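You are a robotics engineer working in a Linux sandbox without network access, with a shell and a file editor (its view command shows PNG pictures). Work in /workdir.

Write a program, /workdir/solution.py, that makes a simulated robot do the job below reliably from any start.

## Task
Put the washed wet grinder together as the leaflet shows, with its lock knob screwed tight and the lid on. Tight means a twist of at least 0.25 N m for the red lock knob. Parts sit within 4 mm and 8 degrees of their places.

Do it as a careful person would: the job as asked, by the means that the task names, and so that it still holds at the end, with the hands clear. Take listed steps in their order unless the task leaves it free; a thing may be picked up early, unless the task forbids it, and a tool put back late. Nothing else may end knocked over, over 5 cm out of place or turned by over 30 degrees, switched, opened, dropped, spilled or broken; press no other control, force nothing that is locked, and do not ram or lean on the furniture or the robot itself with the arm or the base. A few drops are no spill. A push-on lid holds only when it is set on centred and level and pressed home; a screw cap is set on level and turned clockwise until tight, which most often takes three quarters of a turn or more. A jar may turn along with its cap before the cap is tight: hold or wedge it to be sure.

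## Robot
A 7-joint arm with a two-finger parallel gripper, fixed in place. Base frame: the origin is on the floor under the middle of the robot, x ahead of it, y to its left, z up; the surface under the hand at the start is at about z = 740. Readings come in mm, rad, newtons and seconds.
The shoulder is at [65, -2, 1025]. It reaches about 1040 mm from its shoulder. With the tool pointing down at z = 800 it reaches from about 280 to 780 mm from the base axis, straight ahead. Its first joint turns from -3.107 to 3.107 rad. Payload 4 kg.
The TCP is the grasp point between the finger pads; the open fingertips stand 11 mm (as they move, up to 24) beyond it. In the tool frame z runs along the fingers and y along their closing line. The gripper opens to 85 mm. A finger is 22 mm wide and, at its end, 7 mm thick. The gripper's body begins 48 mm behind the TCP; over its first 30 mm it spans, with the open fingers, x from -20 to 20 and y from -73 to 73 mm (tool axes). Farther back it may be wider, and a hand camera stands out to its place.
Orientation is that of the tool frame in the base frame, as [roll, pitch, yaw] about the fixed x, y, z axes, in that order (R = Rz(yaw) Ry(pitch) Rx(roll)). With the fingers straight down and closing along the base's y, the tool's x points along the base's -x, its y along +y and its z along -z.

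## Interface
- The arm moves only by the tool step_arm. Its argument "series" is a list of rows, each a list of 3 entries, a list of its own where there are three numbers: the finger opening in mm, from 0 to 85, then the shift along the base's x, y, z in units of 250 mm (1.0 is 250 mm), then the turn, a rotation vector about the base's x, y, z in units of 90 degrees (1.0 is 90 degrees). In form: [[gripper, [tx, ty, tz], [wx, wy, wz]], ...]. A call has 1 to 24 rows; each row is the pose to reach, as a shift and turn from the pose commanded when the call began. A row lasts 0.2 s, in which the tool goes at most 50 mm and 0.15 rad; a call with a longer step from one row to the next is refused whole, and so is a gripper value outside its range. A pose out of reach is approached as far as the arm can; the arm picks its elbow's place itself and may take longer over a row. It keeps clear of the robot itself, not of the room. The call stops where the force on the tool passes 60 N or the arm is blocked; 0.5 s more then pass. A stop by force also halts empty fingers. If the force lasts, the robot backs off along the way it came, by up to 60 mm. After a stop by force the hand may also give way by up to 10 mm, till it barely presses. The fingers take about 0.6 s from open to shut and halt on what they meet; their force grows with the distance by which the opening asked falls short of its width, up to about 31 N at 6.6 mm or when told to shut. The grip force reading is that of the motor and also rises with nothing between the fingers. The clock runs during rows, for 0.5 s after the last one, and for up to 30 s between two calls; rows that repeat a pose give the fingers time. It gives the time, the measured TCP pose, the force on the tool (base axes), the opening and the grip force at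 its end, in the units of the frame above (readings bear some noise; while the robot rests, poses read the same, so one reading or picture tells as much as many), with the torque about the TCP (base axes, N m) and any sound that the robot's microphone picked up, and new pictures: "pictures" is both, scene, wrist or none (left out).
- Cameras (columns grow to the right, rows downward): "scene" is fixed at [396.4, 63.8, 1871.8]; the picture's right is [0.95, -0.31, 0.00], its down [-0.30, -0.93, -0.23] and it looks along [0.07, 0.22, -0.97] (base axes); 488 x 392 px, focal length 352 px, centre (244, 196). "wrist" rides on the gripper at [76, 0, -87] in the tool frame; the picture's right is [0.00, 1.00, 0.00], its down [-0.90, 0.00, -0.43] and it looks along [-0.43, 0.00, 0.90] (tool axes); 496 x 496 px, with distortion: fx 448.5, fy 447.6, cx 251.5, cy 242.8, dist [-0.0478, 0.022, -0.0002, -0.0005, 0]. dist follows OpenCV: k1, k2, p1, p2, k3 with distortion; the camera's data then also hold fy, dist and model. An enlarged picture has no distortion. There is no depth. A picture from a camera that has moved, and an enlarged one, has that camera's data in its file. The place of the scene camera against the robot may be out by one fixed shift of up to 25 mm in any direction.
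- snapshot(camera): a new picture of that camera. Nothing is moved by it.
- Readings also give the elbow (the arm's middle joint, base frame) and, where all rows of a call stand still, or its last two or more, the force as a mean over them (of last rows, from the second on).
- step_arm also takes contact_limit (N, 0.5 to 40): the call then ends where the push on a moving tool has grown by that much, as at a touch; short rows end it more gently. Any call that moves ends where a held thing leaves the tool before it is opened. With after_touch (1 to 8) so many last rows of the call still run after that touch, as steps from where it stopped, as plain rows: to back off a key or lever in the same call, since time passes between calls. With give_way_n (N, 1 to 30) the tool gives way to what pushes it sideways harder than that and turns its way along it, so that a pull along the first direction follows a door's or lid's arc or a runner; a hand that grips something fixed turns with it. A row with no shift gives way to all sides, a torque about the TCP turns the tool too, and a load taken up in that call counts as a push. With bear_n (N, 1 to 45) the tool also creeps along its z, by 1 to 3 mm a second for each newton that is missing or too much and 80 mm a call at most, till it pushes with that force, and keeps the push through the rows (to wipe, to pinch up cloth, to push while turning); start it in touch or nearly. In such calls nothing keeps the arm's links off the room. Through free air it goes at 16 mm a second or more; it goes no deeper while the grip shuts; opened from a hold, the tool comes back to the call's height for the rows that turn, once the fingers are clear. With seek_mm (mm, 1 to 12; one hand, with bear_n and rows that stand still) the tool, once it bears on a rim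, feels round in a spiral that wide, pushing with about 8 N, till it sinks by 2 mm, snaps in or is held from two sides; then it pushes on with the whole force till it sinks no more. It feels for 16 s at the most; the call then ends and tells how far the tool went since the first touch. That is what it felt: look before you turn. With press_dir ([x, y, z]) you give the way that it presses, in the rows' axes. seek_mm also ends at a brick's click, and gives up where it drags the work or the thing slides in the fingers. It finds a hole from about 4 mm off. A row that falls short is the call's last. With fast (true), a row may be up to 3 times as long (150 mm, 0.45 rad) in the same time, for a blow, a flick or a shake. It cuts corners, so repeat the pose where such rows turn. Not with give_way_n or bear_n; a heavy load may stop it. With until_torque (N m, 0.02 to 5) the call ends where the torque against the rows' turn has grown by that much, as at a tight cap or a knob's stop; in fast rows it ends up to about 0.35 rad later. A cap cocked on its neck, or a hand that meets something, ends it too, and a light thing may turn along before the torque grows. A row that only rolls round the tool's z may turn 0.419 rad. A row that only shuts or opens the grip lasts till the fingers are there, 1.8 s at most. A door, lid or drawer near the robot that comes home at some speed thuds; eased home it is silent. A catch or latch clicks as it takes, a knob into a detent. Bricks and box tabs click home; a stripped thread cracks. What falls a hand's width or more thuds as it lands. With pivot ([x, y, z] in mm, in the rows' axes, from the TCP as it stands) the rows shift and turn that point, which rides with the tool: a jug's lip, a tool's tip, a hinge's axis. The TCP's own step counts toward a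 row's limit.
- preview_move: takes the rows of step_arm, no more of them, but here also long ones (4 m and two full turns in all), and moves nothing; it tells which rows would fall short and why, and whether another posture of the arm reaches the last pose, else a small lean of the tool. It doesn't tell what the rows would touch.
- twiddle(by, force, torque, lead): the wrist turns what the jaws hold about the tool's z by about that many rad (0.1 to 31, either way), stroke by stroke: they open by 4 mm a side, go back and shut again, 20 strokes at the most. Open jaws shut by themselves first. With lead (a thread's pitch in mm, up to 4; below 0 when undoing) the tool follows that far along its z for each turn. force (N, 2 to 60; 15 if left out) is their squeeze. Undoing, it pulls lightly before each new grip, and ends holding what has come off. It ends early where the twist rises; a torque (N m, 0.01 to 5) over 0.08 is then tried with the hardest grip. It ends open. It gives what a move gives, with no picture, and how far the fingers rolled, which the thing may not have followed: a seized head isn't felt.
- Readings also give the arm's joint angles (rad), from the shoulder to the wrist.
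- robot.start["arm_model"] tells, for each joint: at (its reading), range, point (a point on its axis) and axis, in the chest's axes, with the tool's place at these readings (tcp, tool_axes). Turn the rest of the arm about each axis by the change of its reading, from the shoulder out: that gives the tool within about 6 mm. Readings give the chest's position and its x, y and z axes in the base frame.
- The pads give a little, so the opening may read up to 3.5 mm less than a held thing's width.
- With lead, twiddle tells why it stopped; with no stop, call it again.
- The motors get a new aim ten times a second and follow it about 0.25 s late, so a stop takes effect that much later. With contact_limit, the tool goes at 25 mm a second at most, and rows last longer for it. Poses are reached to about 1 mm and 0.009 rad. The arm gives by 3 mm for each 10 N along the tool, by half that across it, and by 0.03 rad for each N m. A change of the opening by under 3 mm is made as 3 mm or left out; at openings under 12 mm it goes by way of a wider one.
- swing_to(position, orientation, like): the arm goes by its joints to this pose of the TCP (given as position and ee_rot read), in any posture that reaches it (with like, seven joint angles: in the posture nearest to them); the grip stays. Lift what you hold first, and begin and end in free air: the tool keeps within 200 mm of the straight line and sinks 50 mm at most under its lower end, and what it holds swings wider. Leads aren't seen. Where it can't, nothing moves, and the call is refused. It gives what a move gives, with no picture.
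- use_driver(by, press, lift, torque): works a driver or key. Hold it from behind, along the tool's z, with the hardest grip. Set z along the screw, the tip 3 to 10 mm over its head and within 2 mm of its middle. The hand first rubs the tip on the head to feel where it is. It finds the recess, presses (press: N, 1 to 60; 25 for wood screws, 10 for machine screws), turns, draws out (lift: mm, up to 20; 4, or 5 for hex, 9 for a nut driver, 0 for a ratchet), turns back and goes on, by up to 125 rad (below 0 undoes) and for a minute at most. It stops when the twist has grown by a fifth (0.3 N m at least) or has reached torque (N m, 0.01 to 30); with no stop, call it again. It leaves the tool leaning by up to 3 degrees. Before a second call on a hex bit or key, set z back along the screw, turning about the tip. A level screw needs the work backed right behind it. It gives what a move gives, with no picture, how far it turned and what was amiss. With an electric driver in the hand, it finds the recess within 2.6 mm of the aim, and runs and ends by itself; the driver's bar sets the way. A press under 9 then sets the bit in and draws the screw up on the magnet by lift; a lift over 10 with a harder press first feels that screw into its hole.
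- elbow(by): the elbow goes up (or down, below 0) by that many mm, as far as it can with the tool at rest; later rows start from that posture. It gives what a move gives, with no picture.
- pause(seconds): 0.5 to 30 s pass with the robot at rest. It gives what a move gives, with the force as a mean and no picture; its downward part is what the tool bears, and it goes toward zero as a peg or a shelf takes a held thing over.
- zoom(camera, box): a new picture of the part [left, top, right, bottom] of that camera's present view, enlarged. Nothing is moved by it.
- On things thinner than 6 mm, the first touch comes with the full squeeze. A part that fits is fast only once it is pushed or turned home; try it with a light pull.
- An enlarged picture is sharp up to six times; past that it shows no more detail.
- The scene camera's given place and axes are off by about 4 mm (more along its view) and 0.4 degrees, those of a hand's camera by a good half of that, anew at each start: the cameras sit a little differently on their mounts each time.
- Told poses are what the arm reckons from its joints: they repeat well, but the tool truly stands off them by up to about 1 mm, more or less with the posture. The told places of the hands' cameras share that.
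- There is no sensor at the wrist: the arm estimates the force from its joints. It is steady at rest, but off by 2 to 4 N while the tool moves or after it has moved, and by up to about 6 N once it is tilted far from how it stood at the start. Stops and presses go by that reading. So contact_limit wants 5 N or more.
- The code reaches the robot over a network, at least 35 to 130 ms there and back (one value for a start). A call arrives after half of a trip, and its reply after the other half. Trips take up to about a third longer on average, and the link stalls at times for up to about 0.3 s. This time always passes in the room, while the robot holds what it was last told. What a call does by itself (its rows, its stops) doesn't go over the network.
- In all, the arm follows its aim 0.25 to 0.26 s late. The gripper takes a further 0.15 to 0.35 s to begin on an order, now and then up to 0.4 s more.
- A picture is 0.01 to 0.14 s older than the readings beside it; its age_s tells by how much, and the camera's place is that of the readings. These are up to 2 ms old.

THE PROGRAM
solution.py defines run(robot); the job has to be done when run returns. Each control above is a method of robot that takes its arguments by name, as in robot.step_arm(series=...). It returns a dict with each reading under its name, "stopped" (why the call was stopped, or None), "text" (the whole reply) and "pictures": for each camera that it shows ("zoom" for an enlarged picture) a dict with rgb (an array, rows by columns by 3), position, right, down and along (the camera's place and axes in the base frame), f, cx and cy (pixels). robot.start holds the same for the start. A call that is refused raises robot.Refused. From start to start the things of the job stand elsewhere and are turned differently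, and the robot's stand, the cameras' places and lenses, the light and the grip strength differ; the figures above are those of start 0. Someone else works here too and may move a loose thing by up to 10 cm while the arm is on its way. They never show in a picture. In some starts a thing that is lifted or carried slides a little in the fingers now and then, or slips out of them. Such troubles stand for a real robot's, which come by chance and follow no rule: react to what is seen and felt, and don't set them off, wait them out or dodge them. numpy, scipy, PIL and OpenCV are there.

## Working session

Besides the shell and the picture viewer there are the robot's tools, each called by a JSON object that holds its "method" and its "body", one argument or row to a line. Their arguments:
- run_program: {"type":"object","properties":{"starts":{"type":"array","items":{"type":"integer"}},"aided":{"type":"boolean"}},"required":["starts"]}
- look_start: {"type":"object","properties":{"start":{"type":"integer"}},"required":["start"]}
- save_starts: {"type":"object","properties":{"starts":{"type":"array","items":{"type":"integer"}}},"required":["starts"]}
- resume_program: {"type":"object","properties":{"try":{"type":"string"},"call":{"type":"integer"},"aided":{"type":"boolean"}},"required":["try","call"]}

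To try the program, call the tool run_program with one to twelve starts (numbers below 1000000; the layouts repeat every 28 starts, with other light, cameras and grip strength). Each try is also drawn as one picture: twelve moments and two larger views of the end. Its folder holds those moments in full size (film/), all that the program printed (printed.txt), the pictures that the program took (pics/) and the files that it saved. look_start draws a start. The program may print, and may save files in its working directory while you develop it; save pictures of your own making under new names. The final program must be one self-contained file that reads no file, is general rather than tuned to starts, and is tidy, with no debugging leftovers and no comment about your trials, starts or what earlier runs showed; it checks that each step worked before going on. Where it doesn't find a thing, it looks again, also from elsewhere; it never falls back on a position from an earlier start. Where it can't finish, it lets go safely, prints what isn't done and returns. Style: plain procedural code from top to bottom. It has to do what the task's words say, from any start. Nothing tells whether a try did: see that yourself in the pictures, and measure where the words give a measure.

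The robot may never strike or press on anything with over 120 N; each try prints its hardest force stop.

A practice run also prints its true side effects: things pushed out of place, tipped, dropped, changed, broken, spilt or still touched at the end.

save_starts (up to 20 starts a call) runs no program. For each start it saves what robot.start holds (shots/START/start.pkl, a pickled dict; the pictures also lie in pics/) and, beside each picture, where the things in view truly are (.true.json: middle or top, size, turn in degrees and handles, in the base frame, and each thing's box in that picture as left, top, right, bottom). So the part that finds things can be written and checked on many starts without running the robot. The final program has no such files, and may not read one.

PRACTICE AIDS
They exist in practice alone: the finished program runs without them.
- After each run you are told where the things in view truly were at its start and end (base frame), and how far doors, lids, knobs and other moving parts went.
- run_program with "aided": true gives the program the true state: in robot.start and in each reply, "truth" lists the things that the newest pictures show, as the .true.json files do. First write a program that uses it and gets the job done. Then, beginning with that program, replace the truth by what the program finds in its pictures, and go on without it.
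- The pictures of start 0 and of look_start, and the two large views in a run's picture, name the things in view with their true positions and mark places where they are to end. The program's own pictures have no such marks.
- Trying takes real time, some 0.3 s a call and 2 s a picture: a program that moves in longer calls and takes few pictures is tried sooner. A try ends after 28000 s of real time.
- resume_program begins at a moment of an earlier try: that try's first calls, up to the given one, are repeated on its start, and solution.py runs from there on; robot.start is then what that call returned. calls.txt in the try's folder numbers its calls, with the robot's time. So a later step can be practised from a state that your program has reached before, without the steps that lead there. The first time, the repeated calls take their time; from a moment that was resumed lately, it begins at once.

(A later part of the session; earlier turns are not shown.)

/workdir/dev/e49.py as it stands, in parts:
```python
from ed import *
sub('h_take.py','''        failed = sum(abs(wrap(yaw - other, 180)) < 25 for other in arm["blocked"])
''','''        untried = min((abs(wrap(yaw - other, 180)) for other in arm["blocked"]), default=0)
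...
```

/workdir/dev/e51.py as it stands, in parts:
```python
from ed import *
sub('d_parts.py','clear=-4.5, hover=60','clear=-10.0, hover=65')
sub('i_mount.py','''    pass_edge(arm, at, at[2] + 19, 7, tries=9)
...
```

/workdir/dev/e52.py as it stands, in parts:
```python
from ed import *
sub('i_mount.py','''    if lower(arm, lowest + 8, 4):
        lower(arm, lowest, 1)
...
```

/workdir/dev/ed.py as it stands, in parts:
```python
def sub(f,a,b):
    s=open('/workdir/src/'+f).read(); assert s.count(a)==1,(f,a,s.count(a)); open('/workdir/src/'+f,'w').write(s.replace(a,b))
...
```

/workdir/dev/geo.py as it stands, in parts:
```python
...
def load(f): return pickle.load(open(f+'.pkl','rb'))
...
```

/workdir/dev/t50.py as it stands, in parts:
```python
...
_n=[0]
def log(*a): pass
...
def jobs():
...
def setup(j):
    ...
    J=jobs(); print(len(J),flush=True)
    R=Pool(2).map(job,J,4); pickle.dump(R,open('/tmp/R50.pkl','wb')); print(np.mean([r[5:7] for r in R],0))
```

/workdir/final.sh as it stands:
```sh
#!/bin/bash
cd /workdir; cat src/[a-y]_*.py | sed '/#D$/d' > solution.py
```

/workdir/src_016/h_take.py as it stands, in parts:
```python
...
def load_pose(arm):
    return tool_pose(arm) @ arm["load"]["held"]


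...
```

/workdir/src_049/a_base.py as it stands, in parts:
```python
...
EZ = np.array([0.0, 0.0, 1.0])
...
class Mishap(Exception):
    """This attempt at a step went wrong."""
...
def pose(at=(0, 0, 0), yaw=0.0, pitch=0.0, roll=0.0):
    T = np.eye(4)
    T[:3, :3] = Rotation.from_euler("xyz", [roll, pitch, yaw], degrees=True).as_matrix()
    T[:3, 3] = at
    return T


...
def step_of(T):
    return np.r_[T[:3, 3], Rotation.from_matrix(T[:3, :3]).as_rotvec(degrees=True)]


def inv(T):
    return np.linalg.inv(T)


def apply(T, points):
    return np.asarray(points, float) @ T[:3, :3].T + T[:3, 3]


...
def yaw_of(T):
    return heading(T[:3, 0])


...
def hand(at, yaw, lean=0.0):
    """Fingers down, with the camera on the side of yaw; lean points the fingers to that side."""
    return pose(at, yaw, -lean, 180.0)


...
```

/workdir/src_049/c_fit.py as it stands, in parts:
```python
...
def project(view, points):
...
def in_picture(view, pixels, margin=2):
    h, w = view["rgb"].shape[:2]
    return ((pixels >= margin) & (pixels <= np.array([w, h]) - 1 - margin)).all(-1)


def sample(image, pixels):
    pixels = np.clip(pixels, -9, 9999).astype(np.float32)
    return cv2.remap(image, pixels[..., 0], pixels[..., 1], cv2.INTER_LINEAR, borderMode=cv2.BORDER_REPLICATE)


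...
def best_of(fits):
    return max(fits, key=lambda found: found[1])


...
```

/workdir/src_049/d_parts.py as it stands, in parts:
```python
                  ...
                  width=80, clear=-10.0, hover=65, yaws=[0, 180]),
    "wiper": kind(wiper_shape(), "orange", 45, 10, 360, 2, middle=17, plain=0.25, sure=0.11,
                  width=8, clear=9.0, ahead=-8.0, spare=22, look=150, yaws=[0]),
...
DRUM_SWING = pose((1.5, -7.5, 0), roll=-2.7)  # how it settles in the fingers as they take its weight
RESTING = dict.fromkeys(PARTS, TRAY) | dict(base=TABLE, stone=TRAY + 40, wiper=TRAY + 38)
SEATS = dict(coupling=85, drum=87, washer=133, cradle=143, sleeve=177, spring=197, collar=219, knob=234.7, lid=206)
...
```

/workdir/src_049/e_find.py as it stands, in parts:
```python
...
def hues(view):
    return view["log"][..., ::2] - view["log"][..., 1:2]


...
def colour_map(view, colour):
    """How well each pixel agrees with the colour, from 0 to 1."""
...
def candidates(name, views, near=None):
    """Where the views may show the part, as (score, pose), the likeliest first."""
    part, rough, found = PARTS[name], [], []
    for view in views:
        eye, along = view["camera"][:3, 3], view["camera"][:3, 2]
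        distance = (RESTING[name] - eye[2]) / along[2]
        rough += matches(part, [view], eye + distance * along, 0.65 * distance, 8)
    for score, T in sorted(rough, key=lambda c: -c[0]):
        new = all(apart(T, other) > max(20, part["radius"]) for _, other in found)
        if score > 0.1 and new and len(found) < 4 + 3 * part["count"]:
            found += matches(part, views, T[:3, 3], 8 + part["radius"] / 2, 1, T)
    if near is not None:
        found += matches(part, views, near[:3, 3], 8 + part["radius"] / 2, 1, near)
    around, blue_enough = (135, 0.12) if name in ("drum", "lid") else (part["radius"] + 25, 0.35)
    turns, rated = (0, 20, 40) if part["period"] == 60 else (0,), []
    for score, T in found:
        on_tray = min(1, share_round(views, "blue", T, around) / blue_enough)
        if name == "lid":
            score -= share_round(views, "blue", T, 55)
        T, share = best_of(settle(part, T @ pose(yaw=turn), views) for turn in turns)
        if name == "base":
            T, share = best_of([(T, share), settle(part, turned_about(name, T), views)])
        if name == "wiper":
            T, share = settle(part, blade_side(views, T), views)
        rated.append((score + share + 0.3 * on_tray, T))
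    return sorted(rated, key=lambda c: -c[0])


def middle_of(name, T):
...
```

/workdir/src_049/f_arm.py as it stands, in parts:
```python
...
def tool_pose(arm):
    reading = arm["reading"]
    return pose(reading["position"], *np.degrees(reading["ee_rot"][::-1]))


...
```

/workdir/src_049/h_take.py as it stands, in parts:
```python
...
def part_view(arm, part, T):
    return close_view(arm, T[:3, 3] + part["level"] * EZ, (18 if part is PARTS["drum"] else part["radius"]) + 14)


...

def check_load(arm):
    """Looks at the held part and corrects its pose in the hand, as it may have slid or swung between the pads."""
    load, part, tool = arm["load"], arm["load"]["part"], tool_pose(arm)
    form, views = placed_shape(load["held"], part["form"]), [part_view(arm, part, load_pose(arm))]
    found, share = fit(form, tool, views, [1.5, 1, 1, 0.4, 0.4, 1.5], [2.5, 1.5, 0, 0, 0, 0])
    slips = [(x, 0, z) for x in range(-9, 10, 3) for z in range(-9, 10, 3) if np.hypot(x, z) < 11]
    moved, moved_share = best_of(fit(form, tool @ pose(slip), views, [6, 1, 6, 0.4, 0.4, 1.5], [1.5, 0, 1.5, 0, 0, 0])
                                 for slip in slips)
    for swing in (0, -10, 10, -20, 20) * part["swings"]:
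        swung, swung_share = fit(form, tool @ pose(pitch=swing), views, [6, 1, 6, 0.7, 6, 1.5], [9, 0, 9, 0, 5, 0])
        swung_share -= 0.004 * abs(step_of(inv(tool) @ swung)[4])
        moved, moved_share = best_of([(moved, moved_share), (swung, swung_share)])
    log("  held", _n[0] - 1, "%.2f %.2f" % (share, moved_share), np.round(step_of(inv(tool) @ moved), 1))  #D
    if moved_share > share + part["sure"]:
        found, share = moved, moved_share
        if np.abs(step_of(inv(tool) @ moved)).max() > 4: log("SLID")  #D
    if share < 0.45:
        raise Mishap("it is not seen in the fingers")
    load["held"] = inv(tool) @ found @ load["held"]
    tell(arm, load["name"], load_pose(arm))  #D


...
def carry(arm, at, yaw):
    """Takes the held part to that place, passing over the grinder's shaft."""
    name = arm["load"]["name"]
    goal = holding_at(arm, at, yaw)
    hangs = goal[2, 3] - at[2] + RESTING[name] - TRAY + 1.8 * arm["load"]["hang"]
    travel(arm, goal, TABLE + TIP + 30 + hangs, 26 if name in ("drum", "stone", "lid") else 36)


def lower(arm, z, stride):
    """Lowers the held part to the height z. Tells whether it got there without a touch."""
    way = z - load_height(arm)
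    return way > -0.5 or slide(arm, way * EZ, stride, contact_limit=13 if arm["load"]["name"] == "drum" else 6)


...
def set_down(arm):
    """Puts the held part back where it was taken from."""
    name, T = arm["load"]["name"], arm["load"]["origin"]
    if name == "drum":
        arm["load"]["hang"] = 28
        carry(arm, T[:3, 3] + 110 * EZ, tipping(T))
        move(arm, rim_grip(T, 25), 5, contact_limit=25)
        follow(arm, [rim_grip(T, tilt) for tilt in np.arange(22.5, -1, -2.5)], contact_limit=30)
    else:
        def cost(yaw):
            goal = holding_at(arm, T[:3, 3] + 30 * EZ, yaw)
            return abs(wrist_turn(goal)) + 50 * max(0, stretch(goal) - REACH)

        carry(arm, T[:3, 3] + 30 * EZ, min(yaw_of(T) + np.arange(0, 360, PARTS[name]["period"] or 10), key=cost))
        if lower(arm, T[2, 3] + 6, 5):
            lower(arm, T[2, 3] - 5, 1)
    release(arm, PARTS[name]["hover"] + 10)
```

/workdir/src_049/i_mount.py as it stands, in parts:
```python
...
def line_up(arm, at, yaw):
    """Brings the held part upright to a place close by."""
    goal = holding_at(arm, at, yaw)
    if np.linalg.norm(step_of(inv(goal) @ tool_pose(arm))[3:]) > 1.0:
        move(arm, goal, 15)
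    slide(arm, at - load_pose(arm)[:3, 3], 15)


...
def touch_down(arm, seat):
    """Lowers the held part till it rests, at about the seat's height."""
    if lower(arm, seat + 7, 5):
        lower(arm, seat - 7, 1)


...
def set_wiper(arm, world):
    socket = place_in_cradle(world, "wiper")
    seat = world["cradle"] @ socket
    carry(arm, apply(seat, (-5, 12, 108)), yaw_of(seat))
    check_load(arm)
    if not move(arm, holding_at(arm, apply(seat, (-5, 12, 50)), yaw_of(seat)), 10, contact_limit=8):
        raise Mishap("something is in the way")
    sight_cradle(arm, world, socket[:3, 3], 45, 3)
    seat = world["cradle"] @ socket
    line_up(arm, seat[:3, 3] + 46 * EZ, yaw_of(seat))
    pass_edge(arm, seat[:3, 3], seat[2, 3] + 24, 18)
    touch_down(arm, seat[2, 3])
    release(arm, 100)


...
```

View /workdir/pics/a.png

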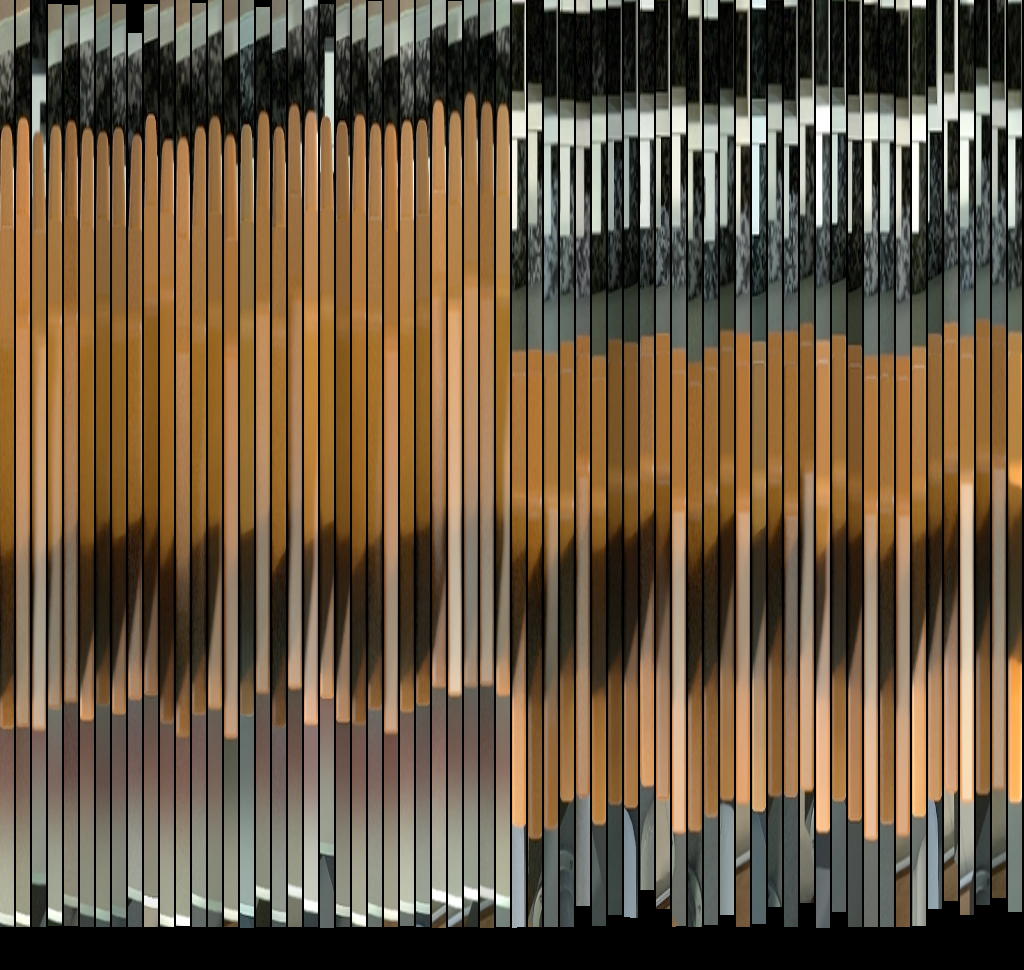

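```bash
cd /workdir/dev && cat > t53.py <<'E'
from t50 import *
J=[j for j in jobs() if j[1]=='wiper']
C=np.array([(-7.5,0,27.7),(41.5,0,27.7),(41.5,0,-37.7),(-3.8,0,-11.5),(15.3,0,-37.7),(-7.5,0,3)])
def ends(j):
    v,tool,part,H,c,true=setup(j)
    eye=apply(inv(tool),v['camera'][:3,3])
    xs=np.arange(-80,50,0.1)
    P=np.stack(np.broadcast_arrays(xs[:,None],np.linspace(-1,1,5),24.),-1)
    u=project(v,apply(tool,P)); ok=in_picture(v,u).all(1)
    o=sample(colour_map(v,'orange'),u).mean(1); L=sample(v['log'],u).mean(1)
    e=np.linalg.norm(np.roll(L,3,0)-np.roll(L,-3,0),axis=1); e=e/(e+.2)*ok
    o=np.convolve(o,np.ones(15)/15,'same'); a,b=np.roll(o,-12),np.roll(o,12)
    lo,hi=e*(a-.7*b),e*(b-.7*a)
    p=apply(H,C); x=eye[0]+(p[:,0]-eye[0])*(24-eye[2])/(p[:,2]-eye[2])
    r=[]
    for s,x0 in ((lo,x.min()),(hi,x.max())):
        k=s.argmax(); r+=[xs[k]-x0,s[k],s[np.abs(xs-xs[k])>2].max()]
    return np.array(r),true
for s in (0,1):
    A=[]
    for j in J:
        if j[3]==s:
            r,true=ends(j); A.append(r)
    A=np.array(A); m=np.median(A,0); print('second',s); print(np.round(np.percentile(A,[0,10,50,90,100],axis=0),2).tolist())
    for j,r in zip([j for j in J if j[3]==s],A):
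        if np.abs(r-m)[[0,3]].max()>1.2 or r[1]<r[2]+.2 or r[4]<r[5]+.2: print(j[0][-3:],np.round(r,2).tolist(),setup(j)[-1])
    g=(np.abs(A-m)[:,[0,3]].max(1)<1.5); print('sd diff',np.std(A[g,0]-A[g,3]),np.polyfit(A[g,3],A[g,0],1))
E
python3 t53.py
```

```text
second 0
[[-1.69, 0.22, 0.14, -1.62, 0.69, 0.14], [-0.88, 0.26, 0.16, -0.5, 0.79, 0.16], [0.3, 0.41, 0.19, 0.23, 0.83, 0.2], [1.32, 0.58, 0.23, 0.73, 0.85, 0.24], [83.98, 0.75, 0.41, 1.02, 0.88, 0.58]]
120 [1.03, 0.26, 0.19, 0.67, 0.83, 0.2] [ 0.1 -0.7  0. ]
122 [1.17, 0.35, 0.17, 0.03, 0.88, 0.16] [0.7 2.1 0. ]
127 [-0.88, 0.24, 0.16, -0.52, 0.69, 0.21] [ 0.7 -0.2  0. ]
130 [1.14, 0.27, 0.16, 0.73, 0.83, 0.22] [0.3 0.  0. ]
131 [0.07, 0.53, 0.19, -0.99, 0.85, 0.2] [-0.7  0.9  1. ]
132 [0.64, 0.39, 0.22, 0.31, 0.78, 0.24] [-0.2 -0.9  0. ]
133 [-1.69, 0.57, 0.22, -0.67, 0.78, 0.23] [ 0.1 -0.5  0. ]
113 [2.02, 0.25, 0.18, -1.62, 0.85, 0.18] [-1.1  2.3  5. ]
135 [-1.39, 0.22, 0.2, -0.04, 0.82, 0.2] [0.5 0.3 0. ]
136 [-0.25, 0.26, 0.19, 0.24, 0.81, 0.18] [ 0.1 -0.3  0. ]
138 [-1.29, 0.75, 0.37, -0.32, 0.85, 0.43] [0.8 1.1 0. ]
143 [0.55, 0.37, 0.19, 0.23, 0.86, 0.19] [ 0.  -0.5  0. ]
144 [1.15, 0.26, 0.21, 0.35, 0.81, 0.23] [ 0.  -0.1  0. ]
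145 [-0.03, 0.29, 0.19, -0.05, 0.84, 0.22] [0.3 0.  0. ]
113 [2.46, 0.24, 0.2, 0.72, 0.85, 0.2] [0.3 0.1 0. ]
138 [83.98, 0.56, 0.41, 0.92, 0.84, 0.58] [-0.3  0.   0. ]
146 [0.02, 0.27, 0.19, 0.24, 0.84, 0.21] [ 0.6 -0.4  0. ]
147 [0.27, 0.32, 0.18, 0.4, 0.8, 0.19] [ 0.5 -0.6  0. ]
304 [-0.03, 0.38, 0.26, 0.23, 0.81, 0.16] [0.2 0.8 0. ]
sd diff 0.516966424766464 [0.8 0.1]
second 1
[[-25.28, 0.35, 0.16, -97.23, 0.67, 0.14], [-1.87, 0.61, 0.19, -86.92, 0.68, 0.2], [0.54, 0.72, 0.21, -0.37, 0.72, 0.22], [3.47, 0.81, 0.66, 0.4, 0.77, 0.67], [105.72, 0.85, 0.75, 2.21, 0.8, 0.69]]
120 [2.31, 0.58, 0.2, 0.24, 0.73, 0.2] [-0.1  0.3  0. ]
128 [3.58, 0.77, 0.21, 0.83, 0.69, 0.2] [1.6 1.8 4. ]
132 [2.43, 0.84, 0.22, 0.47, 0.76, 0.23] [-1.  1.  0.]
134 [1.41, 0.35, 0.22, 0.08, 0.72, 0.22] [-0.7  0.1  0. ]
138 [105.72, 0.67, 0.63, -85.66, 0.76, 0.69] [2.6 3.4 5. ]
141 [7.33, 0.81, 0.19, 2.21, 0.71, 0.21] [1.3 3.3 6. ]
113 [-0.73, 0.72, 0.2, -1.13, 0.68, 0.21] [-0.1  0.5  0. ]
136 [-2.0, 0.72, 0.2, -1.26, 0.72, 0.2] [ 0.1 -0.8  0. ]
138 [105.72, 0.68, 0.66, -87.06, 0.78, 0.68] [ 1.1 -0.4  0. ]
148 [2.19, 0.7, 0.18, 0.41, 0.75, 0.18] [0.1 0.1 1. ]
149 [-25.28, 0.76, 0.75, -91.24, 0.75, 0.69] [ 0.  -0.1  1. ]
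147 [-24.96, 0.67, 0.66, -97.23, 0.78, 0.67] [-1.   1.1  0. ]
t26 [-25.28, 0.7, 0.67, -93.65, 0.71, 0.67] [0.1 0.2 0. ]
sd diff 0.42998531300234055 [1.6 1. ]
```

```bash
cd /workdir && grep -H "attempt\|Stopped" runs/0{3[3-9],4,5}*_start*/printed.txt | sed 's#runs/##; s#/printed.txt:# #; s/_start/ /' | grep "slipped\|Stopped" | cut -c1-110; ls -d runs/0{3[3-9],4,5}*_start* | wc -l; cd dev; cat > t54.py <<'E'
from t50 import *
R=[r for r in pickle.load(open('/tmp/R50.pkl','rb')) if r[0][1]=='wiper']
print('y,yaw',np.round(np.percentile([step_of(r[3][0][0])[[1,5]] for r in R],[0,10,50,90,100],axis=0),2).tolist())
WIPER_CORNERS = np.array([(-7.3, 0, 27.5), (41, 0, 27.5), (41.5, 0, -37.7), (-3.6, 0, -11.5)])
def chk(view,tool,held):
    eye = apply(inv(tool), view["camera"][:3, 3])
    slopes = np.arange(-1.4, -0.2, 0.001)
    line = eye + np.stack(np.meshgrid(slopes, np.linspace(-0.01, 0.01, 5), 1), -1)[:, :, 0]
    warmth = sample(hues(view), project(view, apply(tool, eye + 120*(line-eye)))).mean(0) @ [1, -1]
    rise = np.convolve(warmth, np.repeat([0.25, -0.25], 4), "same")
    rise /= np.abs(rise) + 0.2
    steps = np.mgrid[-2:2:21j, -12:12:49j, -20:20:41j].reshape(3,-1).T
    P=16*EZ
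    c=apply(held,WIPER_CORNERS)-P
    th=np.radians(steps[:,2:3])
    X=c[:,0]*np.cos(th)+c[:,2]*np.sin(th)+steps[:,:1]-eye[0]; Z=-c[:,0]*np.sin(th)+c[:,2]*np.cos(th)+steps[:,1:2]+16-eye[2]
    s=X/Z
    a,b=np.interp(s.min(1),slopes,rise,0,0),-np.interp(s.max(1),slopes,rise,0,0)
    k=np.argmax(a+b-0.06*np.linalg.norm(steps/[.8,2,3],axis=1))
    return pose(P+[steps[k,0],0,steps[k,1]],0,steps[k,2])@pose(-P),a[k],b[k],steps[k]
for sec in (0,1):
    E=[]
    for r in R:
        j=r[0]
        if j[3]!=sec: continue
        v,tool,part,H,c,true=setup(j); M,a,b,st=chk(v,tool,H); d=(apply(M,c)-c)[[0,2]]
        if true is not None: E.append(np.r_[d-true[:2],st[2],a,b])
        if np.abs(st).max()>2.5 or true is not None and true[2]>2 or min(a,b)<.35: print(j[0][8:11],j[0][-3:],sec,'%.2f %.2f'%(a,b),st,d,true)
    print(np.round(np.percentile(E,[0,10,50,90,100],axis=0),2).tolist())
E
python3 t54.py
```

```text
034 120 Stopped: the spring could not be put in. Not done: spring, collar, knob, lid.
034 122 Stopped: the spring was not found. Not done: spring, collar, knob, lid.
034 127 Stopped: the knob did not get tight. Not done: knob, lid.
034 128 The lid, attempt 2: it slipped out of the fingers.
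034 128 Stopped: the lid was not found. Not done: lid.
038 130 The cradle, attempt 1: it slipped out of the fingers.
039 113 The stone, attempt 1: it slipped out of the fingers.
039 113 Stopped: the spring was not found. Not done: spring, collar, knob, lid.
039 137 The collar, attempt 1: it slipped out of the fingers.
039 137 The collar, attempt 2: it slipped out of the fingers.
040 147 Stopped: the coupling was not found. Not done: coupling, drum, washer, cradle, stone, stone, wiper, wi
040 148 The collar, attempt 1: it slipped out of the fingers.
040 148 The lid, attempt 1: it slipped out of the fingers.
040 150 Stopped: the arm was held up on its way. Not done: coupling, drum, washer, cradle, stone, stone, wiper
042 13 Stopped: the arm was held up on its way. Not done: coupling, drum, washer, cradle, stone, stone, wiper,
042 22 Stopped: the arm was held up on its way. Not done: coupling, drum, washer, cradle, stone, stone, wiper,
042 5 Stopped: the arm was held up on its way. Not done: coupling, drum, washer, cradle, stone, stone, wiper, 
044 200 The drum, attempt 2: it slipped out of the fingers.
044 203 The collar, attempt 1: it slipped out of the fingers.
045 200 The drum, attempt 2: it slipped out of the fingers.
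047 200 The stone, attempt 3: it slipped out of the fingers.
047 200 Stopped: the stone was not found. Not done: stone, wiper, wiper, sleeve, spring, collar, knob, lid.
049 304 Stopped: the wiper was not found. Not done: wiper, sleeve, spring, collar, knob, lid.
049 310 The collar, attempt 1: it slipped out of the fingers.
049 310 The lid, attempt 1: it slipped out of the fingers.
95
y,yaw [[-0.36, -0.75], [-0.11, -0.42], [0.11, 0.04], [0.26, 0.44], [0.38, 0.74]]
038 127 0 0.33 0.53 [ 0.2 -1.5 -1. ] [-0.2 -1.3] [ 0.7 -0.2  0. ]
039 113 0 0.60 0.66 [ 0.  2. -3.] [-1.2  2.4] [-1.1  2.3  5. ]
040 148 0 0.35 0.36 [ 0.4  0.  -1. ] [0.  0.2] [0.5 0.3 0. ]
[[-1.01, -2.26, -3.0, 0.33, 0.36], [-0.48, -1.61, -1.0, 0.38, 0.54], [0.19, -0.44, 1.0, 0.52, 0.67], [0.78, 0.43, 2.0, 0.59, 0.73], [1.47, 1.04, 2.0, 0.63, 0.75]]
038 128 1 0.66 0.73 [0.4 1.5 0. ] [0.4 1.5] [1.6 1.8 4. ]
039 138 1 0.43 0.69 [0.2 3.  3. ] [1.4 3.4] [2.6 3.4 5. ]
039 141 1 0.61 0.74 [0.6 3.  2. ] [1.4 3.3] [1.3 3.3 6. ]
[[-1.59, -2.0, -2.0, 0.36, 0.51], [-1.18, -1.16, -1.0, 0.45, 0.62], [-0.56, -0.16, 0.0, 0.59, 0.68], [0.69, 0.69, 1.0, 0.65, 0.73], [1.59, 1.4, 3.0, 0.73, 0.74]]
```

```bash
cd /workdir/dev && cat > e53.py <<'E'
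from ed import *
sub('h_take.py','''def check_load(arm):
''','''def check_wiper(arm):
    """Corrects the wiper's pose in the hand. It is glossy and seen edge-on, so only the ends of its outline tell."""
    load, pads = arm["load"], tool_pose(arm) @ pose(16 * EZ)
    view, held = part_view(arm, load["part"], load_pose(arm)), inv(pads) @ load_pose(arm)
    eye, slopes = apply(inv(pads), view["camera"][:3, 3]), np.arange(-2, 0.2, 0.001)
    strip = eye * [1, 0, 1] + np.dstack(np.meshgrid(120 * slopes, np.linspace(-1.2, 1.2, 5), 120))
    warmth = sample(hues(view), project(view, apply(pads, strip))).mean(0) @ [1, -1]
    rise = np.convolve(warmth, np.repeat([0.25, -0.25], 4), "same")
    slips, guesses = np.mgrid[-2:2:21j, :1, -12:12:49j].reshape(3, -1).T, []
    for swing in range(-20, 21):
        rays = apply(pose(pitch=swing) @ held, WIPER_CORNERS) + slips[:, None] - eye
        ends = np.sort(rays[..., 0] / rays[..., 2])[:, [0, -1]]
        doubt = 0.06 * np.hypot(np.linalg.norm(slips / [0.8, 1, 2], axis=1), swing / 3)
        scores = np.interp(ends, slopes, rise / (np.abs(rise) + 0.2)) @ [1, -1] - doubt
        guesses.append((pose(slips[scores.argmax()], pitch=swing), scores.max()))
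    slip, score = best_of(guesses)
    log("  wiper", _n[0] - 1, "%.2f" % score, step_of(slip))  #D
    if score < 0.3:
        raise Mishap("it is not seen in the fingers")
    load["held"] = inv(tool_pose(arm)) @ pads @ slip @ held
    tell(arm, load["name"], load_pose(arm))  #D


def check_load(arm):
''')
sub('i_mount.py','''    carry(arm, apply(seat, (-5, 12, 108)), yaw_of(seat))
    check_load(arm)
''','''    carry(arm, apply(seat, (-5, 12, 108)), yaw_of(seat))
    check_wiper(arm)
''')
sub('d_parts.py',' plain=0.25, sure=0.11,',' plain=0.25,')
sub('d_parts.py','''RESTING = dict''','''WIPER_CORNERS = np.array([(-7.3, 0, 27.5), (41, 0, 27.5), (41.5, 0, -37.7), (-3.3, 0, -11.5)])  # of its outline
RESTING = dict''')
sub('h_take.py','''        if lower(arm, T[2, 3] + 6, 5):
            lower(arm, T[2, 3] - 5, 1)
''','''        if name == "wiper":
            # Its peg has to find the hole in its holder.
            line_up(arm, T[:3, 3] + 28 * EZ, yaw_of(T))
            pass_edge(arm, T[:3, 3], T[2, 3] + 20, 15)
        touch_down(arm, T[2, 3])
''')
E
python3 e53.py; cat > t55.py <<'E'
from t50 import *
import t50
def tell(*a): pass
t50.tell=tell
for sec in (0,1):
    E=[]
    for j in jobs():
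        if j[1]!='wiper' or j[3]!=sec: continue
        v,tool,part,H,c,true=setup(j)
        t50.tool_pose=lambda arm: tool; t50.part_view=lambda *a: v
        arm=dict(load=dict(part=part,held=H,name='wiper')); t50.check_wiper(arm)
        M=arm['load']['held']@inv(H); d=(apply(M,c)-c)[[0,2]]
        if true is not None: E.append(np.r_[d-true[:2],step_of(M)[4]])
    print(np.round(np.percentile(E,[0,10,50,90,100],axis=0),2).tolist())
E
python3 t55.py
cat > xw.py <<'E'
ORDER = ORDER[:8]
_pe = pass_edge
_cnt = {}
def pass_edge(arm, aim, edge, depth, **k):
    if arm["load"]["name"] == "wiper" and edge > 850:
        key = tuple(np.round(aim[:2] / 60))
        n = len(_seen)
        _cnt[n] = _cnt.get(n, 0) + 1
        if _cnt[n] <= 2:
            raise Mishap("test")
    return _pe(arm, aim, edge, depth, **k)
_seen = []
_ds = do_step
def do_step(arm, world, name):
    _seen.append(name)
    _ds(arm, world, name)
E
cd .. && ./mk.sh dev/xw.py
```

```text
[[-0.81, -3.04, -3.0], [-0.4, -2.1, -0.0], [0.23, -0.39, 1.0], [1.04, 0.87, 2.0], [1.48, 2.44, 3.0]]
[[-1.95, -5.43, -1.0], [-0.43, -2.18, -1.0], [0.64, -0.84, 0.5], [1.93, 0.46, 2.0], [2.69, 6.77, 4.0]]
```

{"method": "run_program", "body": {
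  "starts": [304,141,138],
  "aided": true
}}

```text
start 304: the program ran to its end; ended at 672 s after 353 calls; force stops 0; side effects: none; picture: runs/051_start304/film.png
truly, at the start (base frame, mm): grinder base middle [402.0, 432.0, 859.0], turned -45.0 degrees; black drive coupling middle [499.0, 124.0, 751.0], turned -46.0 degrees; grinder drum middle [88.0, 671.0, 806.0], turned -46.0 degrees; green washer middle [547.0, 73.0, 749.0], turned -46.0 degrees; roller cradle middle [768.0, 284.0, 761.0], turned -46.0 degrees; black sleeve middle [557.0, 186.0, 754.0], turned -46.0 degrees; coil spring middle [602.0, 139.0, 755.0], turned -46.0 degrees; brass collar middle [727.0, 51.0, 748.0], turned -46.0 degrees; clear drum lid middle [264.0, 840.0, 783.0], turned -46.0 degrees; roller stone middle [644.0, 241.0, 784.0], turned -46.0 degrees; orange wiper middle [607.0, 41.0, 777.0], turned -46.0 degrees; roller stone middle [727.0, 154.0, 784.0], turned -46.0 degrees; orange wiper middle [656.0, -10.0, 777.0], turned -46.0 degrees; red lock knob middle [806.0, 129.0, 756.0], turned -46.0 degrees
truly, at the end (base frame, mm): grinder base middle [402.0, 432.0, 859.0], turned -45.0 degrees; grinder drum middle [368.0, 466.0, 889.0], turned -103.0 degrees; roller cradle middle [368.0, 465.0, 900.0], turned -43.0 degrees; black sleeve middle [557.0, 186.0, 754.0], turned -46.0 degrees; coil spring middle [602.0, 139.0, 755.0], turned -46.0 degrees; brass collar middle [727.0, 51.0, 748.0], turned -46.0 degrees; clear drum lid middle [264.0, 841.0, 783.0], turned -46.0 degrees; roller stone middle [329.0, 502.0, 894.0], turned 137.0 degrees; orange wiper middle [316.0, 411.0, 892.0], turned 137.0 degrees; roller stone middle [407.0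, 428.0, 894.0], turned -42.0 degrees; red lock knob middle [805.0, 128.0, 756.0], turned -46.0 degrees
The wiper, attempt 1: test.
The wiper, attempt 2: test.
The wiper, attempt 1: test.
The wiper, attempt 2: test.
The grinder is put together, with its knob tight and its lid on.

start 141: the program ran to its end; ended at 699 s after 371 calls; force stops 0; side effects: none; picture: runs/051_start141/film.png
truly, at the start (base frame, mm): grinder base middle [376.0, 354.0, 859.0], turned -55.0 degrees; black drive coupling middle [495.0, 49.0, 751.0], turned -45.0 degrees; grinder drum middle [71.0, 585.0, 806.0], turned -43.0 degrees; green washer middle [544.0, 0.0, 749.0], turned -45.0 degrees; roller cradle middle [760.0, 216.0, 761.0], turned -45.0 degrees; black sleeve middle [552.0, 113.0, 754.0], turned -45.0 degrees; coil spring middle [598.0, 67.0, 755.0], turned -45.0 degrees; brass collar middle [725.0, -18.0, 748.0], turned -45.0 degrees; clear drum lid middle [236.0, 765.0, 783.0], turned -43.0 degrees; roller stone middle [637.0, 170.0, 784.0], turned -45.0 degrees; orange wiper middle [605.0, -31.0, 777.0], turned -45.0 degrees; roller stone middle [722.0, 85.0, 784.0], turned -45.0 degrees; orange wiper middle [655.0, -81.0, 777.0], turned -45.0 degrees; red lock knob middle [801.0, 62.0, 756.0], turned -45.0 degrees; blue tray middle [682.0, 95.0, 762.0], turned -45.0 degrees
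truly, at the end (base frame, mm): grinder base middle [376.0, 354.0, 859.0], turned -55.0 degrees; grinder drum middle [349.0, 394.0, 889.0], turned -54.0 degrees; green washer middle [350.0, 394.0, 878.0], turned -9.0 degrees; roller cradle middle [349.0, 393.0, 900.0], turned -57.0 degrees; black sleeve middle [551.0, 113.0, 754.0], turned -45.0 degrees; coil spring middle [597.0, 67.0, 755.0], turned -45.0 degrees; brass collar middle [725.0, -18.0, 748.0], turned -45.0 degrees; clear drum lid middle [237.0, 765.0, 783.0], turned -43.0 degrees; roller stone middle [319.0, 439.0, 894.0], turned 123.0 degrees; orange wiper middle [285.0, 353.0, 892.0], turned 123.0 degrees; roller stone middle [379.0, 347.0, 894.0], turned -56.0 degrees; red lock knob middle [801.0, 61.0, 756.0], turned -45.0 degrees
The wiper, attempt 1: test.
The wiper, attempt 2: test.
The wiper, attempt 1: test.
The wiper, attempt 2: test.
The grinder is put together, with its knob tight and its lid on.

start 138: the program ran to its end; ended at 654 s after 356 calls; force stops 0; side effects: none; picture: runs/051_start138/film.png
truly, at the start (base frame, mm): grinder base middle [304.0, 480.0, 859.0], turned -62.0 degrees; black drive coupling middle [424.0, 191.0, 751.0], turned -45.0 degrees; grinder drum middle [-18.0, 693.0, 806.0], turned -45.0 degrees; green washer middle [474.0, 141.0, 749.0], turned -45.0 degrees; roller cradle middle [689.0, 357.0, 761.0], turned -45.0 degrees; black sleeve middle [481.0, 255.0, 754.0], turned -45.0 degrees; coil spring middle [527.0, 209.0, 755.0], turned -45.0 degrees; brass collar middle [654.0, 124.0, 748.0], turned -45.0 degrees; clear drum lid middle [153.0, 867.0, 783.0], turned -45.0 degrees; roller stone middle [566.0, 312.0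, 784.0], turned -45.0 degrees; orange wiper middle [535.0, 110.0, 777.0], turned -45.0 degrees; roller stone middle [651.0, 227.0, 784.0], turned -45.0 degrees; orange wiper middle [584.0, 61.0, 777.0], turned -45.0 degrees; red lock knob middle [730.0, 203.0, 756.0], turned -45.0 degrees; blue tray middle [612.0, 237.0, 762.0], turned -45.0 degrees
truly, at the end (base frame, mm): grinder base middle [304.0, 480.0, 859.0], turned -62.0 degrees; grinder drum middle [281.0, 522.0, 889.0], turned -65.0 degrees; roller cradle middle [281.0, 522.0, 900.0], turned -60.0 degrees; black sleeve middle [481.0, 255.0, 754.0], turned -45.0 degrees; brass collar middle [654.0, 124.0, 748.0], turned -45.0 degrees; clear drum lid middle [153.0, 866.0, 783.0], turned -45.0 degrees; roller stone middle [254.0, 568.0, 894.0], turned 121.0 degrees; orange wiper middle [216.0, 485.0, 892.0], turned 120.0 degrees; roller stone middle [309.0, 474.0, 894.0], turned -61.0 degrees; orange wiper middle [346.0, 560.0, 892.0], turned -60.0 degrees; red lock knob middle [730.0, 203.0, 756.0], turned -45.0 degrees
The wiper, attempt 1: test.
The wiper, attempt 2: test.
The wiper, attempt 1: test.
The wiper, attempt 2: test.
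The grinder is put together, with its knob tight and its lid on.
```

```bash
cd /workdir && for s in 304 141 138; do awk '/== wiper/{f=1} f' runs/051_start$s/log.txt | grep "  wiper\|ERR\|CAUGHT" | cut -c1-70 | sed 's/  */ /g' | paste -sd'|' | cut -c1-900; done; cd dev; cat > t56.py <<'E'
from t50 import *
import t50
def tell(*a): pass
t50.tell=tell
for px in (-3.3,-3.6,-3.8):
  t50.WIPER_CORNERS[3,0]=px
  for sec in (1,):
    E=[]
    for j in jobs():
        if j[1]!='wiper' or j[3]!=sec: continue
        v,tool,part,H,c,true=setup(j)
        t50.tool_pose=lambda arm: tool; t50.part_view=lambda *a: v
        arm=dict(load=dict(part=part,held=H,name='wiper')); t50.check_wiper(arm)
        M=arm['load']['held']@inv(H); d=(apply(M,c)-c)[[0,2]]
        if true is not None:
            E.append(np.r_[d-true[:2],step_of(M)[4]])
            if np.abs(E[-1][:2]).max()>2.5: print(j[0][8:],E[-1],true, apply(inv(tool),v['camera'][:3,3]))
    print(px,np.round(np.percentile(E,[0,10,50,90,100],axis=0),2).tolist())
E
python3 t56.py
```

```text
 wiper 48 1.27 [-0.2 0. 0. 0. 2. 0. ]| ERR wiper [0.1 0.1 0. ] tilt 2.3/0| wiper 50 1.18 [ 0.4 0. -0.5 0. -1. 0. ]| ERR wiper [ 0.3 1.7 -1.2] tilt 1.0/2| wiper 57 1.23 [0.4 0. 0. 0. 1. 0. ]| ERR wiper [-0.1 0.8 -0.6] tilt 1.3/0| wiper 64 1.18 [-0.2 0. -1. 0. 0. 0. ]| ERR wiper [ 0.2 0.8 -0.7] tilt 0.3/0| wiper 66 1.25 [0. 0. 0. 0. 1. 0.]| ERR wiper [ 0. -0.1 -0.5] tilt 0.9/0| wiper 73 1.19 [-0.2 0. -0.5 0. 0. 0. ]| ERR wiper [ 0.2 0.8 -1.3] tilt 0.0/0
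 wiper 54 1.32 [ 0.2 0. -0.5 0. 0. 0. ]| ERR wiper [ 0.4 0.3 -0.5] tilt 0.1/0| wiper 56 1.31 [ 0.6 0. -0.5 0. 0. 0. ]| ERR wiper [ 0.2 -0.4 -0.9] tilt 0.1/0| wiper 63 1.28 [-0.4 0. 0. 0. 1. 0. ]| ERR wiper [-0.3 0.4 -0.4] tilt 1.0/0| CAUGHT 922 [1 0] [0.8 0.1] z 909.7 [-0.2, -0.2, 0.8]| wiper 70 1.28 [0. 0. 0. 0. 0. 0.]| ERR wiper [-0.5 -0.1 -1. ] tilt 0.3/0| wiper 72 1.26 [ 0.2 0. -0.5 0. 0. 0. ]| ERR wiper [ 0.6 0.4 -0.6] tilt 0.3/0| wiper 79 1.32 [-0.2 0. -0.5 0. 1. 0. ]| ERR wiper [-0.5 0.2 -0.9] tilt 1.1/0
 wiper 49 1.33 [-0.2 0. -0.5 0. 1. 0. ]| ERR wiper [-0.3 0.1 -1.4] tilt 1.0/0| wiper 51 1.10 [ 0.4 0. 0. 0. -1. 0. ]| ERR wiper [-0.9 -0.9 -0.8] tilt 1.3/1| wiper 58 1.30 [ 0.6 0. -0.5 0. 1. 0. ]| ERR wiper [ 0.2 -1.3 -0.9] tilt 0.9/0| wiper 65 1.18 [0.4 0. 0.5 0. 1. 0. ]| ERR wiper [-0.9 0.2 -0.7] tilt 0.8/3| wiper 67 1.27 [0. 0. 0. 0. 0. 0.]| ERR wiper [-1. -0.9 -1.9] tilt 0.2/2| wiper 74 1.10 [0.4 0. 3.5 0. 5. 0. ]| ERR wiper [-1.1 -0.6 -0.3] tilt 4.8/8
038_start120 [-1.9  6.8  1. ] [ 2.5 -6.1  0. ] [ 76.3  -0.4 -84. ]
038_start131 [ 0.9 -2.9  0. ] [-0.7  2.4  0. ] [ 76.2  -0.7 -88.6]
039_start141 [ 0.9 -5.4  4. ] [0.9 8.5 6. ] [ 76.5  -1.5 -85.3]
039_start142 [-1.8  2.6 -0. ] [ 1.8 -3.1  1. ] [ 74.2  -1.1 -89.1]
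039_start144 [ 2.7 -1.   1. ] [-1.9  1.2  0. ] [ 76.2  -2.4 -88.8]
040_start113 [ 1.3 -2.6  0. ] [-1.5  1.6  0. ] [ 74.8   0.8 -82.6]
-3.3 [[-1.95, -5.43, -1.0], [-0.43, -2.18, -1.0], [0.64, -0.84, 0.5], [1.93, 0.46, 2.0], [2.69, 6.77, 4.0]]
038_start120 [-2.3  7.1  0. ] [ 2.5 -6.1  0. ] [ 76.3  -0.4 -84. ]
038_start131 [ 0.5 -2.6 -1. ] [-0.7  2.4  0. ] [ 76.2  -0.7 -88.6]
039_start141 [ 0.5 -5.2  2. ] [0.9 8.5 6. ] [ 76.5  -1.5 -85.3]
039_start142 [-1.8  2.6 -0. ] [ 1.8 -3.1  1. ] [ 74.2  -1.1 -89.1]
-3.6 [[-2.33, -5.2, -2.0], [-1.03, -1.98, -1.0], [0.4, -0.48, -0.0], [1.37, 0.8, 1.0], [2.1, 7.12, 3.0]]
038_start120 [-2.5  7.1  0. ] [ 2.5 -6.1  0. ] [ 76.3  -0.4 -84. ]
039_start141 [-0.1 -4.7  2. ] [0.9 8.5 6. ] [ 76.5  -1.5 -85.3]
039_start142 [-2.4  3.  -1. ] [ 1.8 -3.1  1. ] [ 74.2  -1.1 -89.1]
-3.8 [[-2.53, -4.7, -2.0], [-1.29, -1.83, -1.9], [-0.03, -0.43, -0.0], [1.0, 0.81, 0.9], [2.1, 7.12, 3.0]]
```

```bash
cd /workdir/dev && sed -i 's/^def tell/PARTS["wiper"]["sure"]=.11\ndef tell/' t55.py && python3 t55.py; cd .. && ./final.sh && awk 'length>120' solution.py; grep -n "#D\|log(\"\|tell(\|show(\|truth" solution.py; python3 -c "exec(open('solution.py').read()); print('ok')"; cp solution.py solution_052.py; cp -r src src_052
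```

```text
[[-1.3, -2.76, -3.0], [-0.4, -1.61, -0.0], [0.19, -0.51, 1.0], [0.78, 0.43, 2.0], [1.47, 1.04, 3.0]]
[[-1.19, -2.0, -1.0], [-0.7, -1.48, -1.0], [-0.06, -0.61, 0.5], [1.08, 0.19, 2.0], [1.99, 0.55, 4.0]]
ok
```

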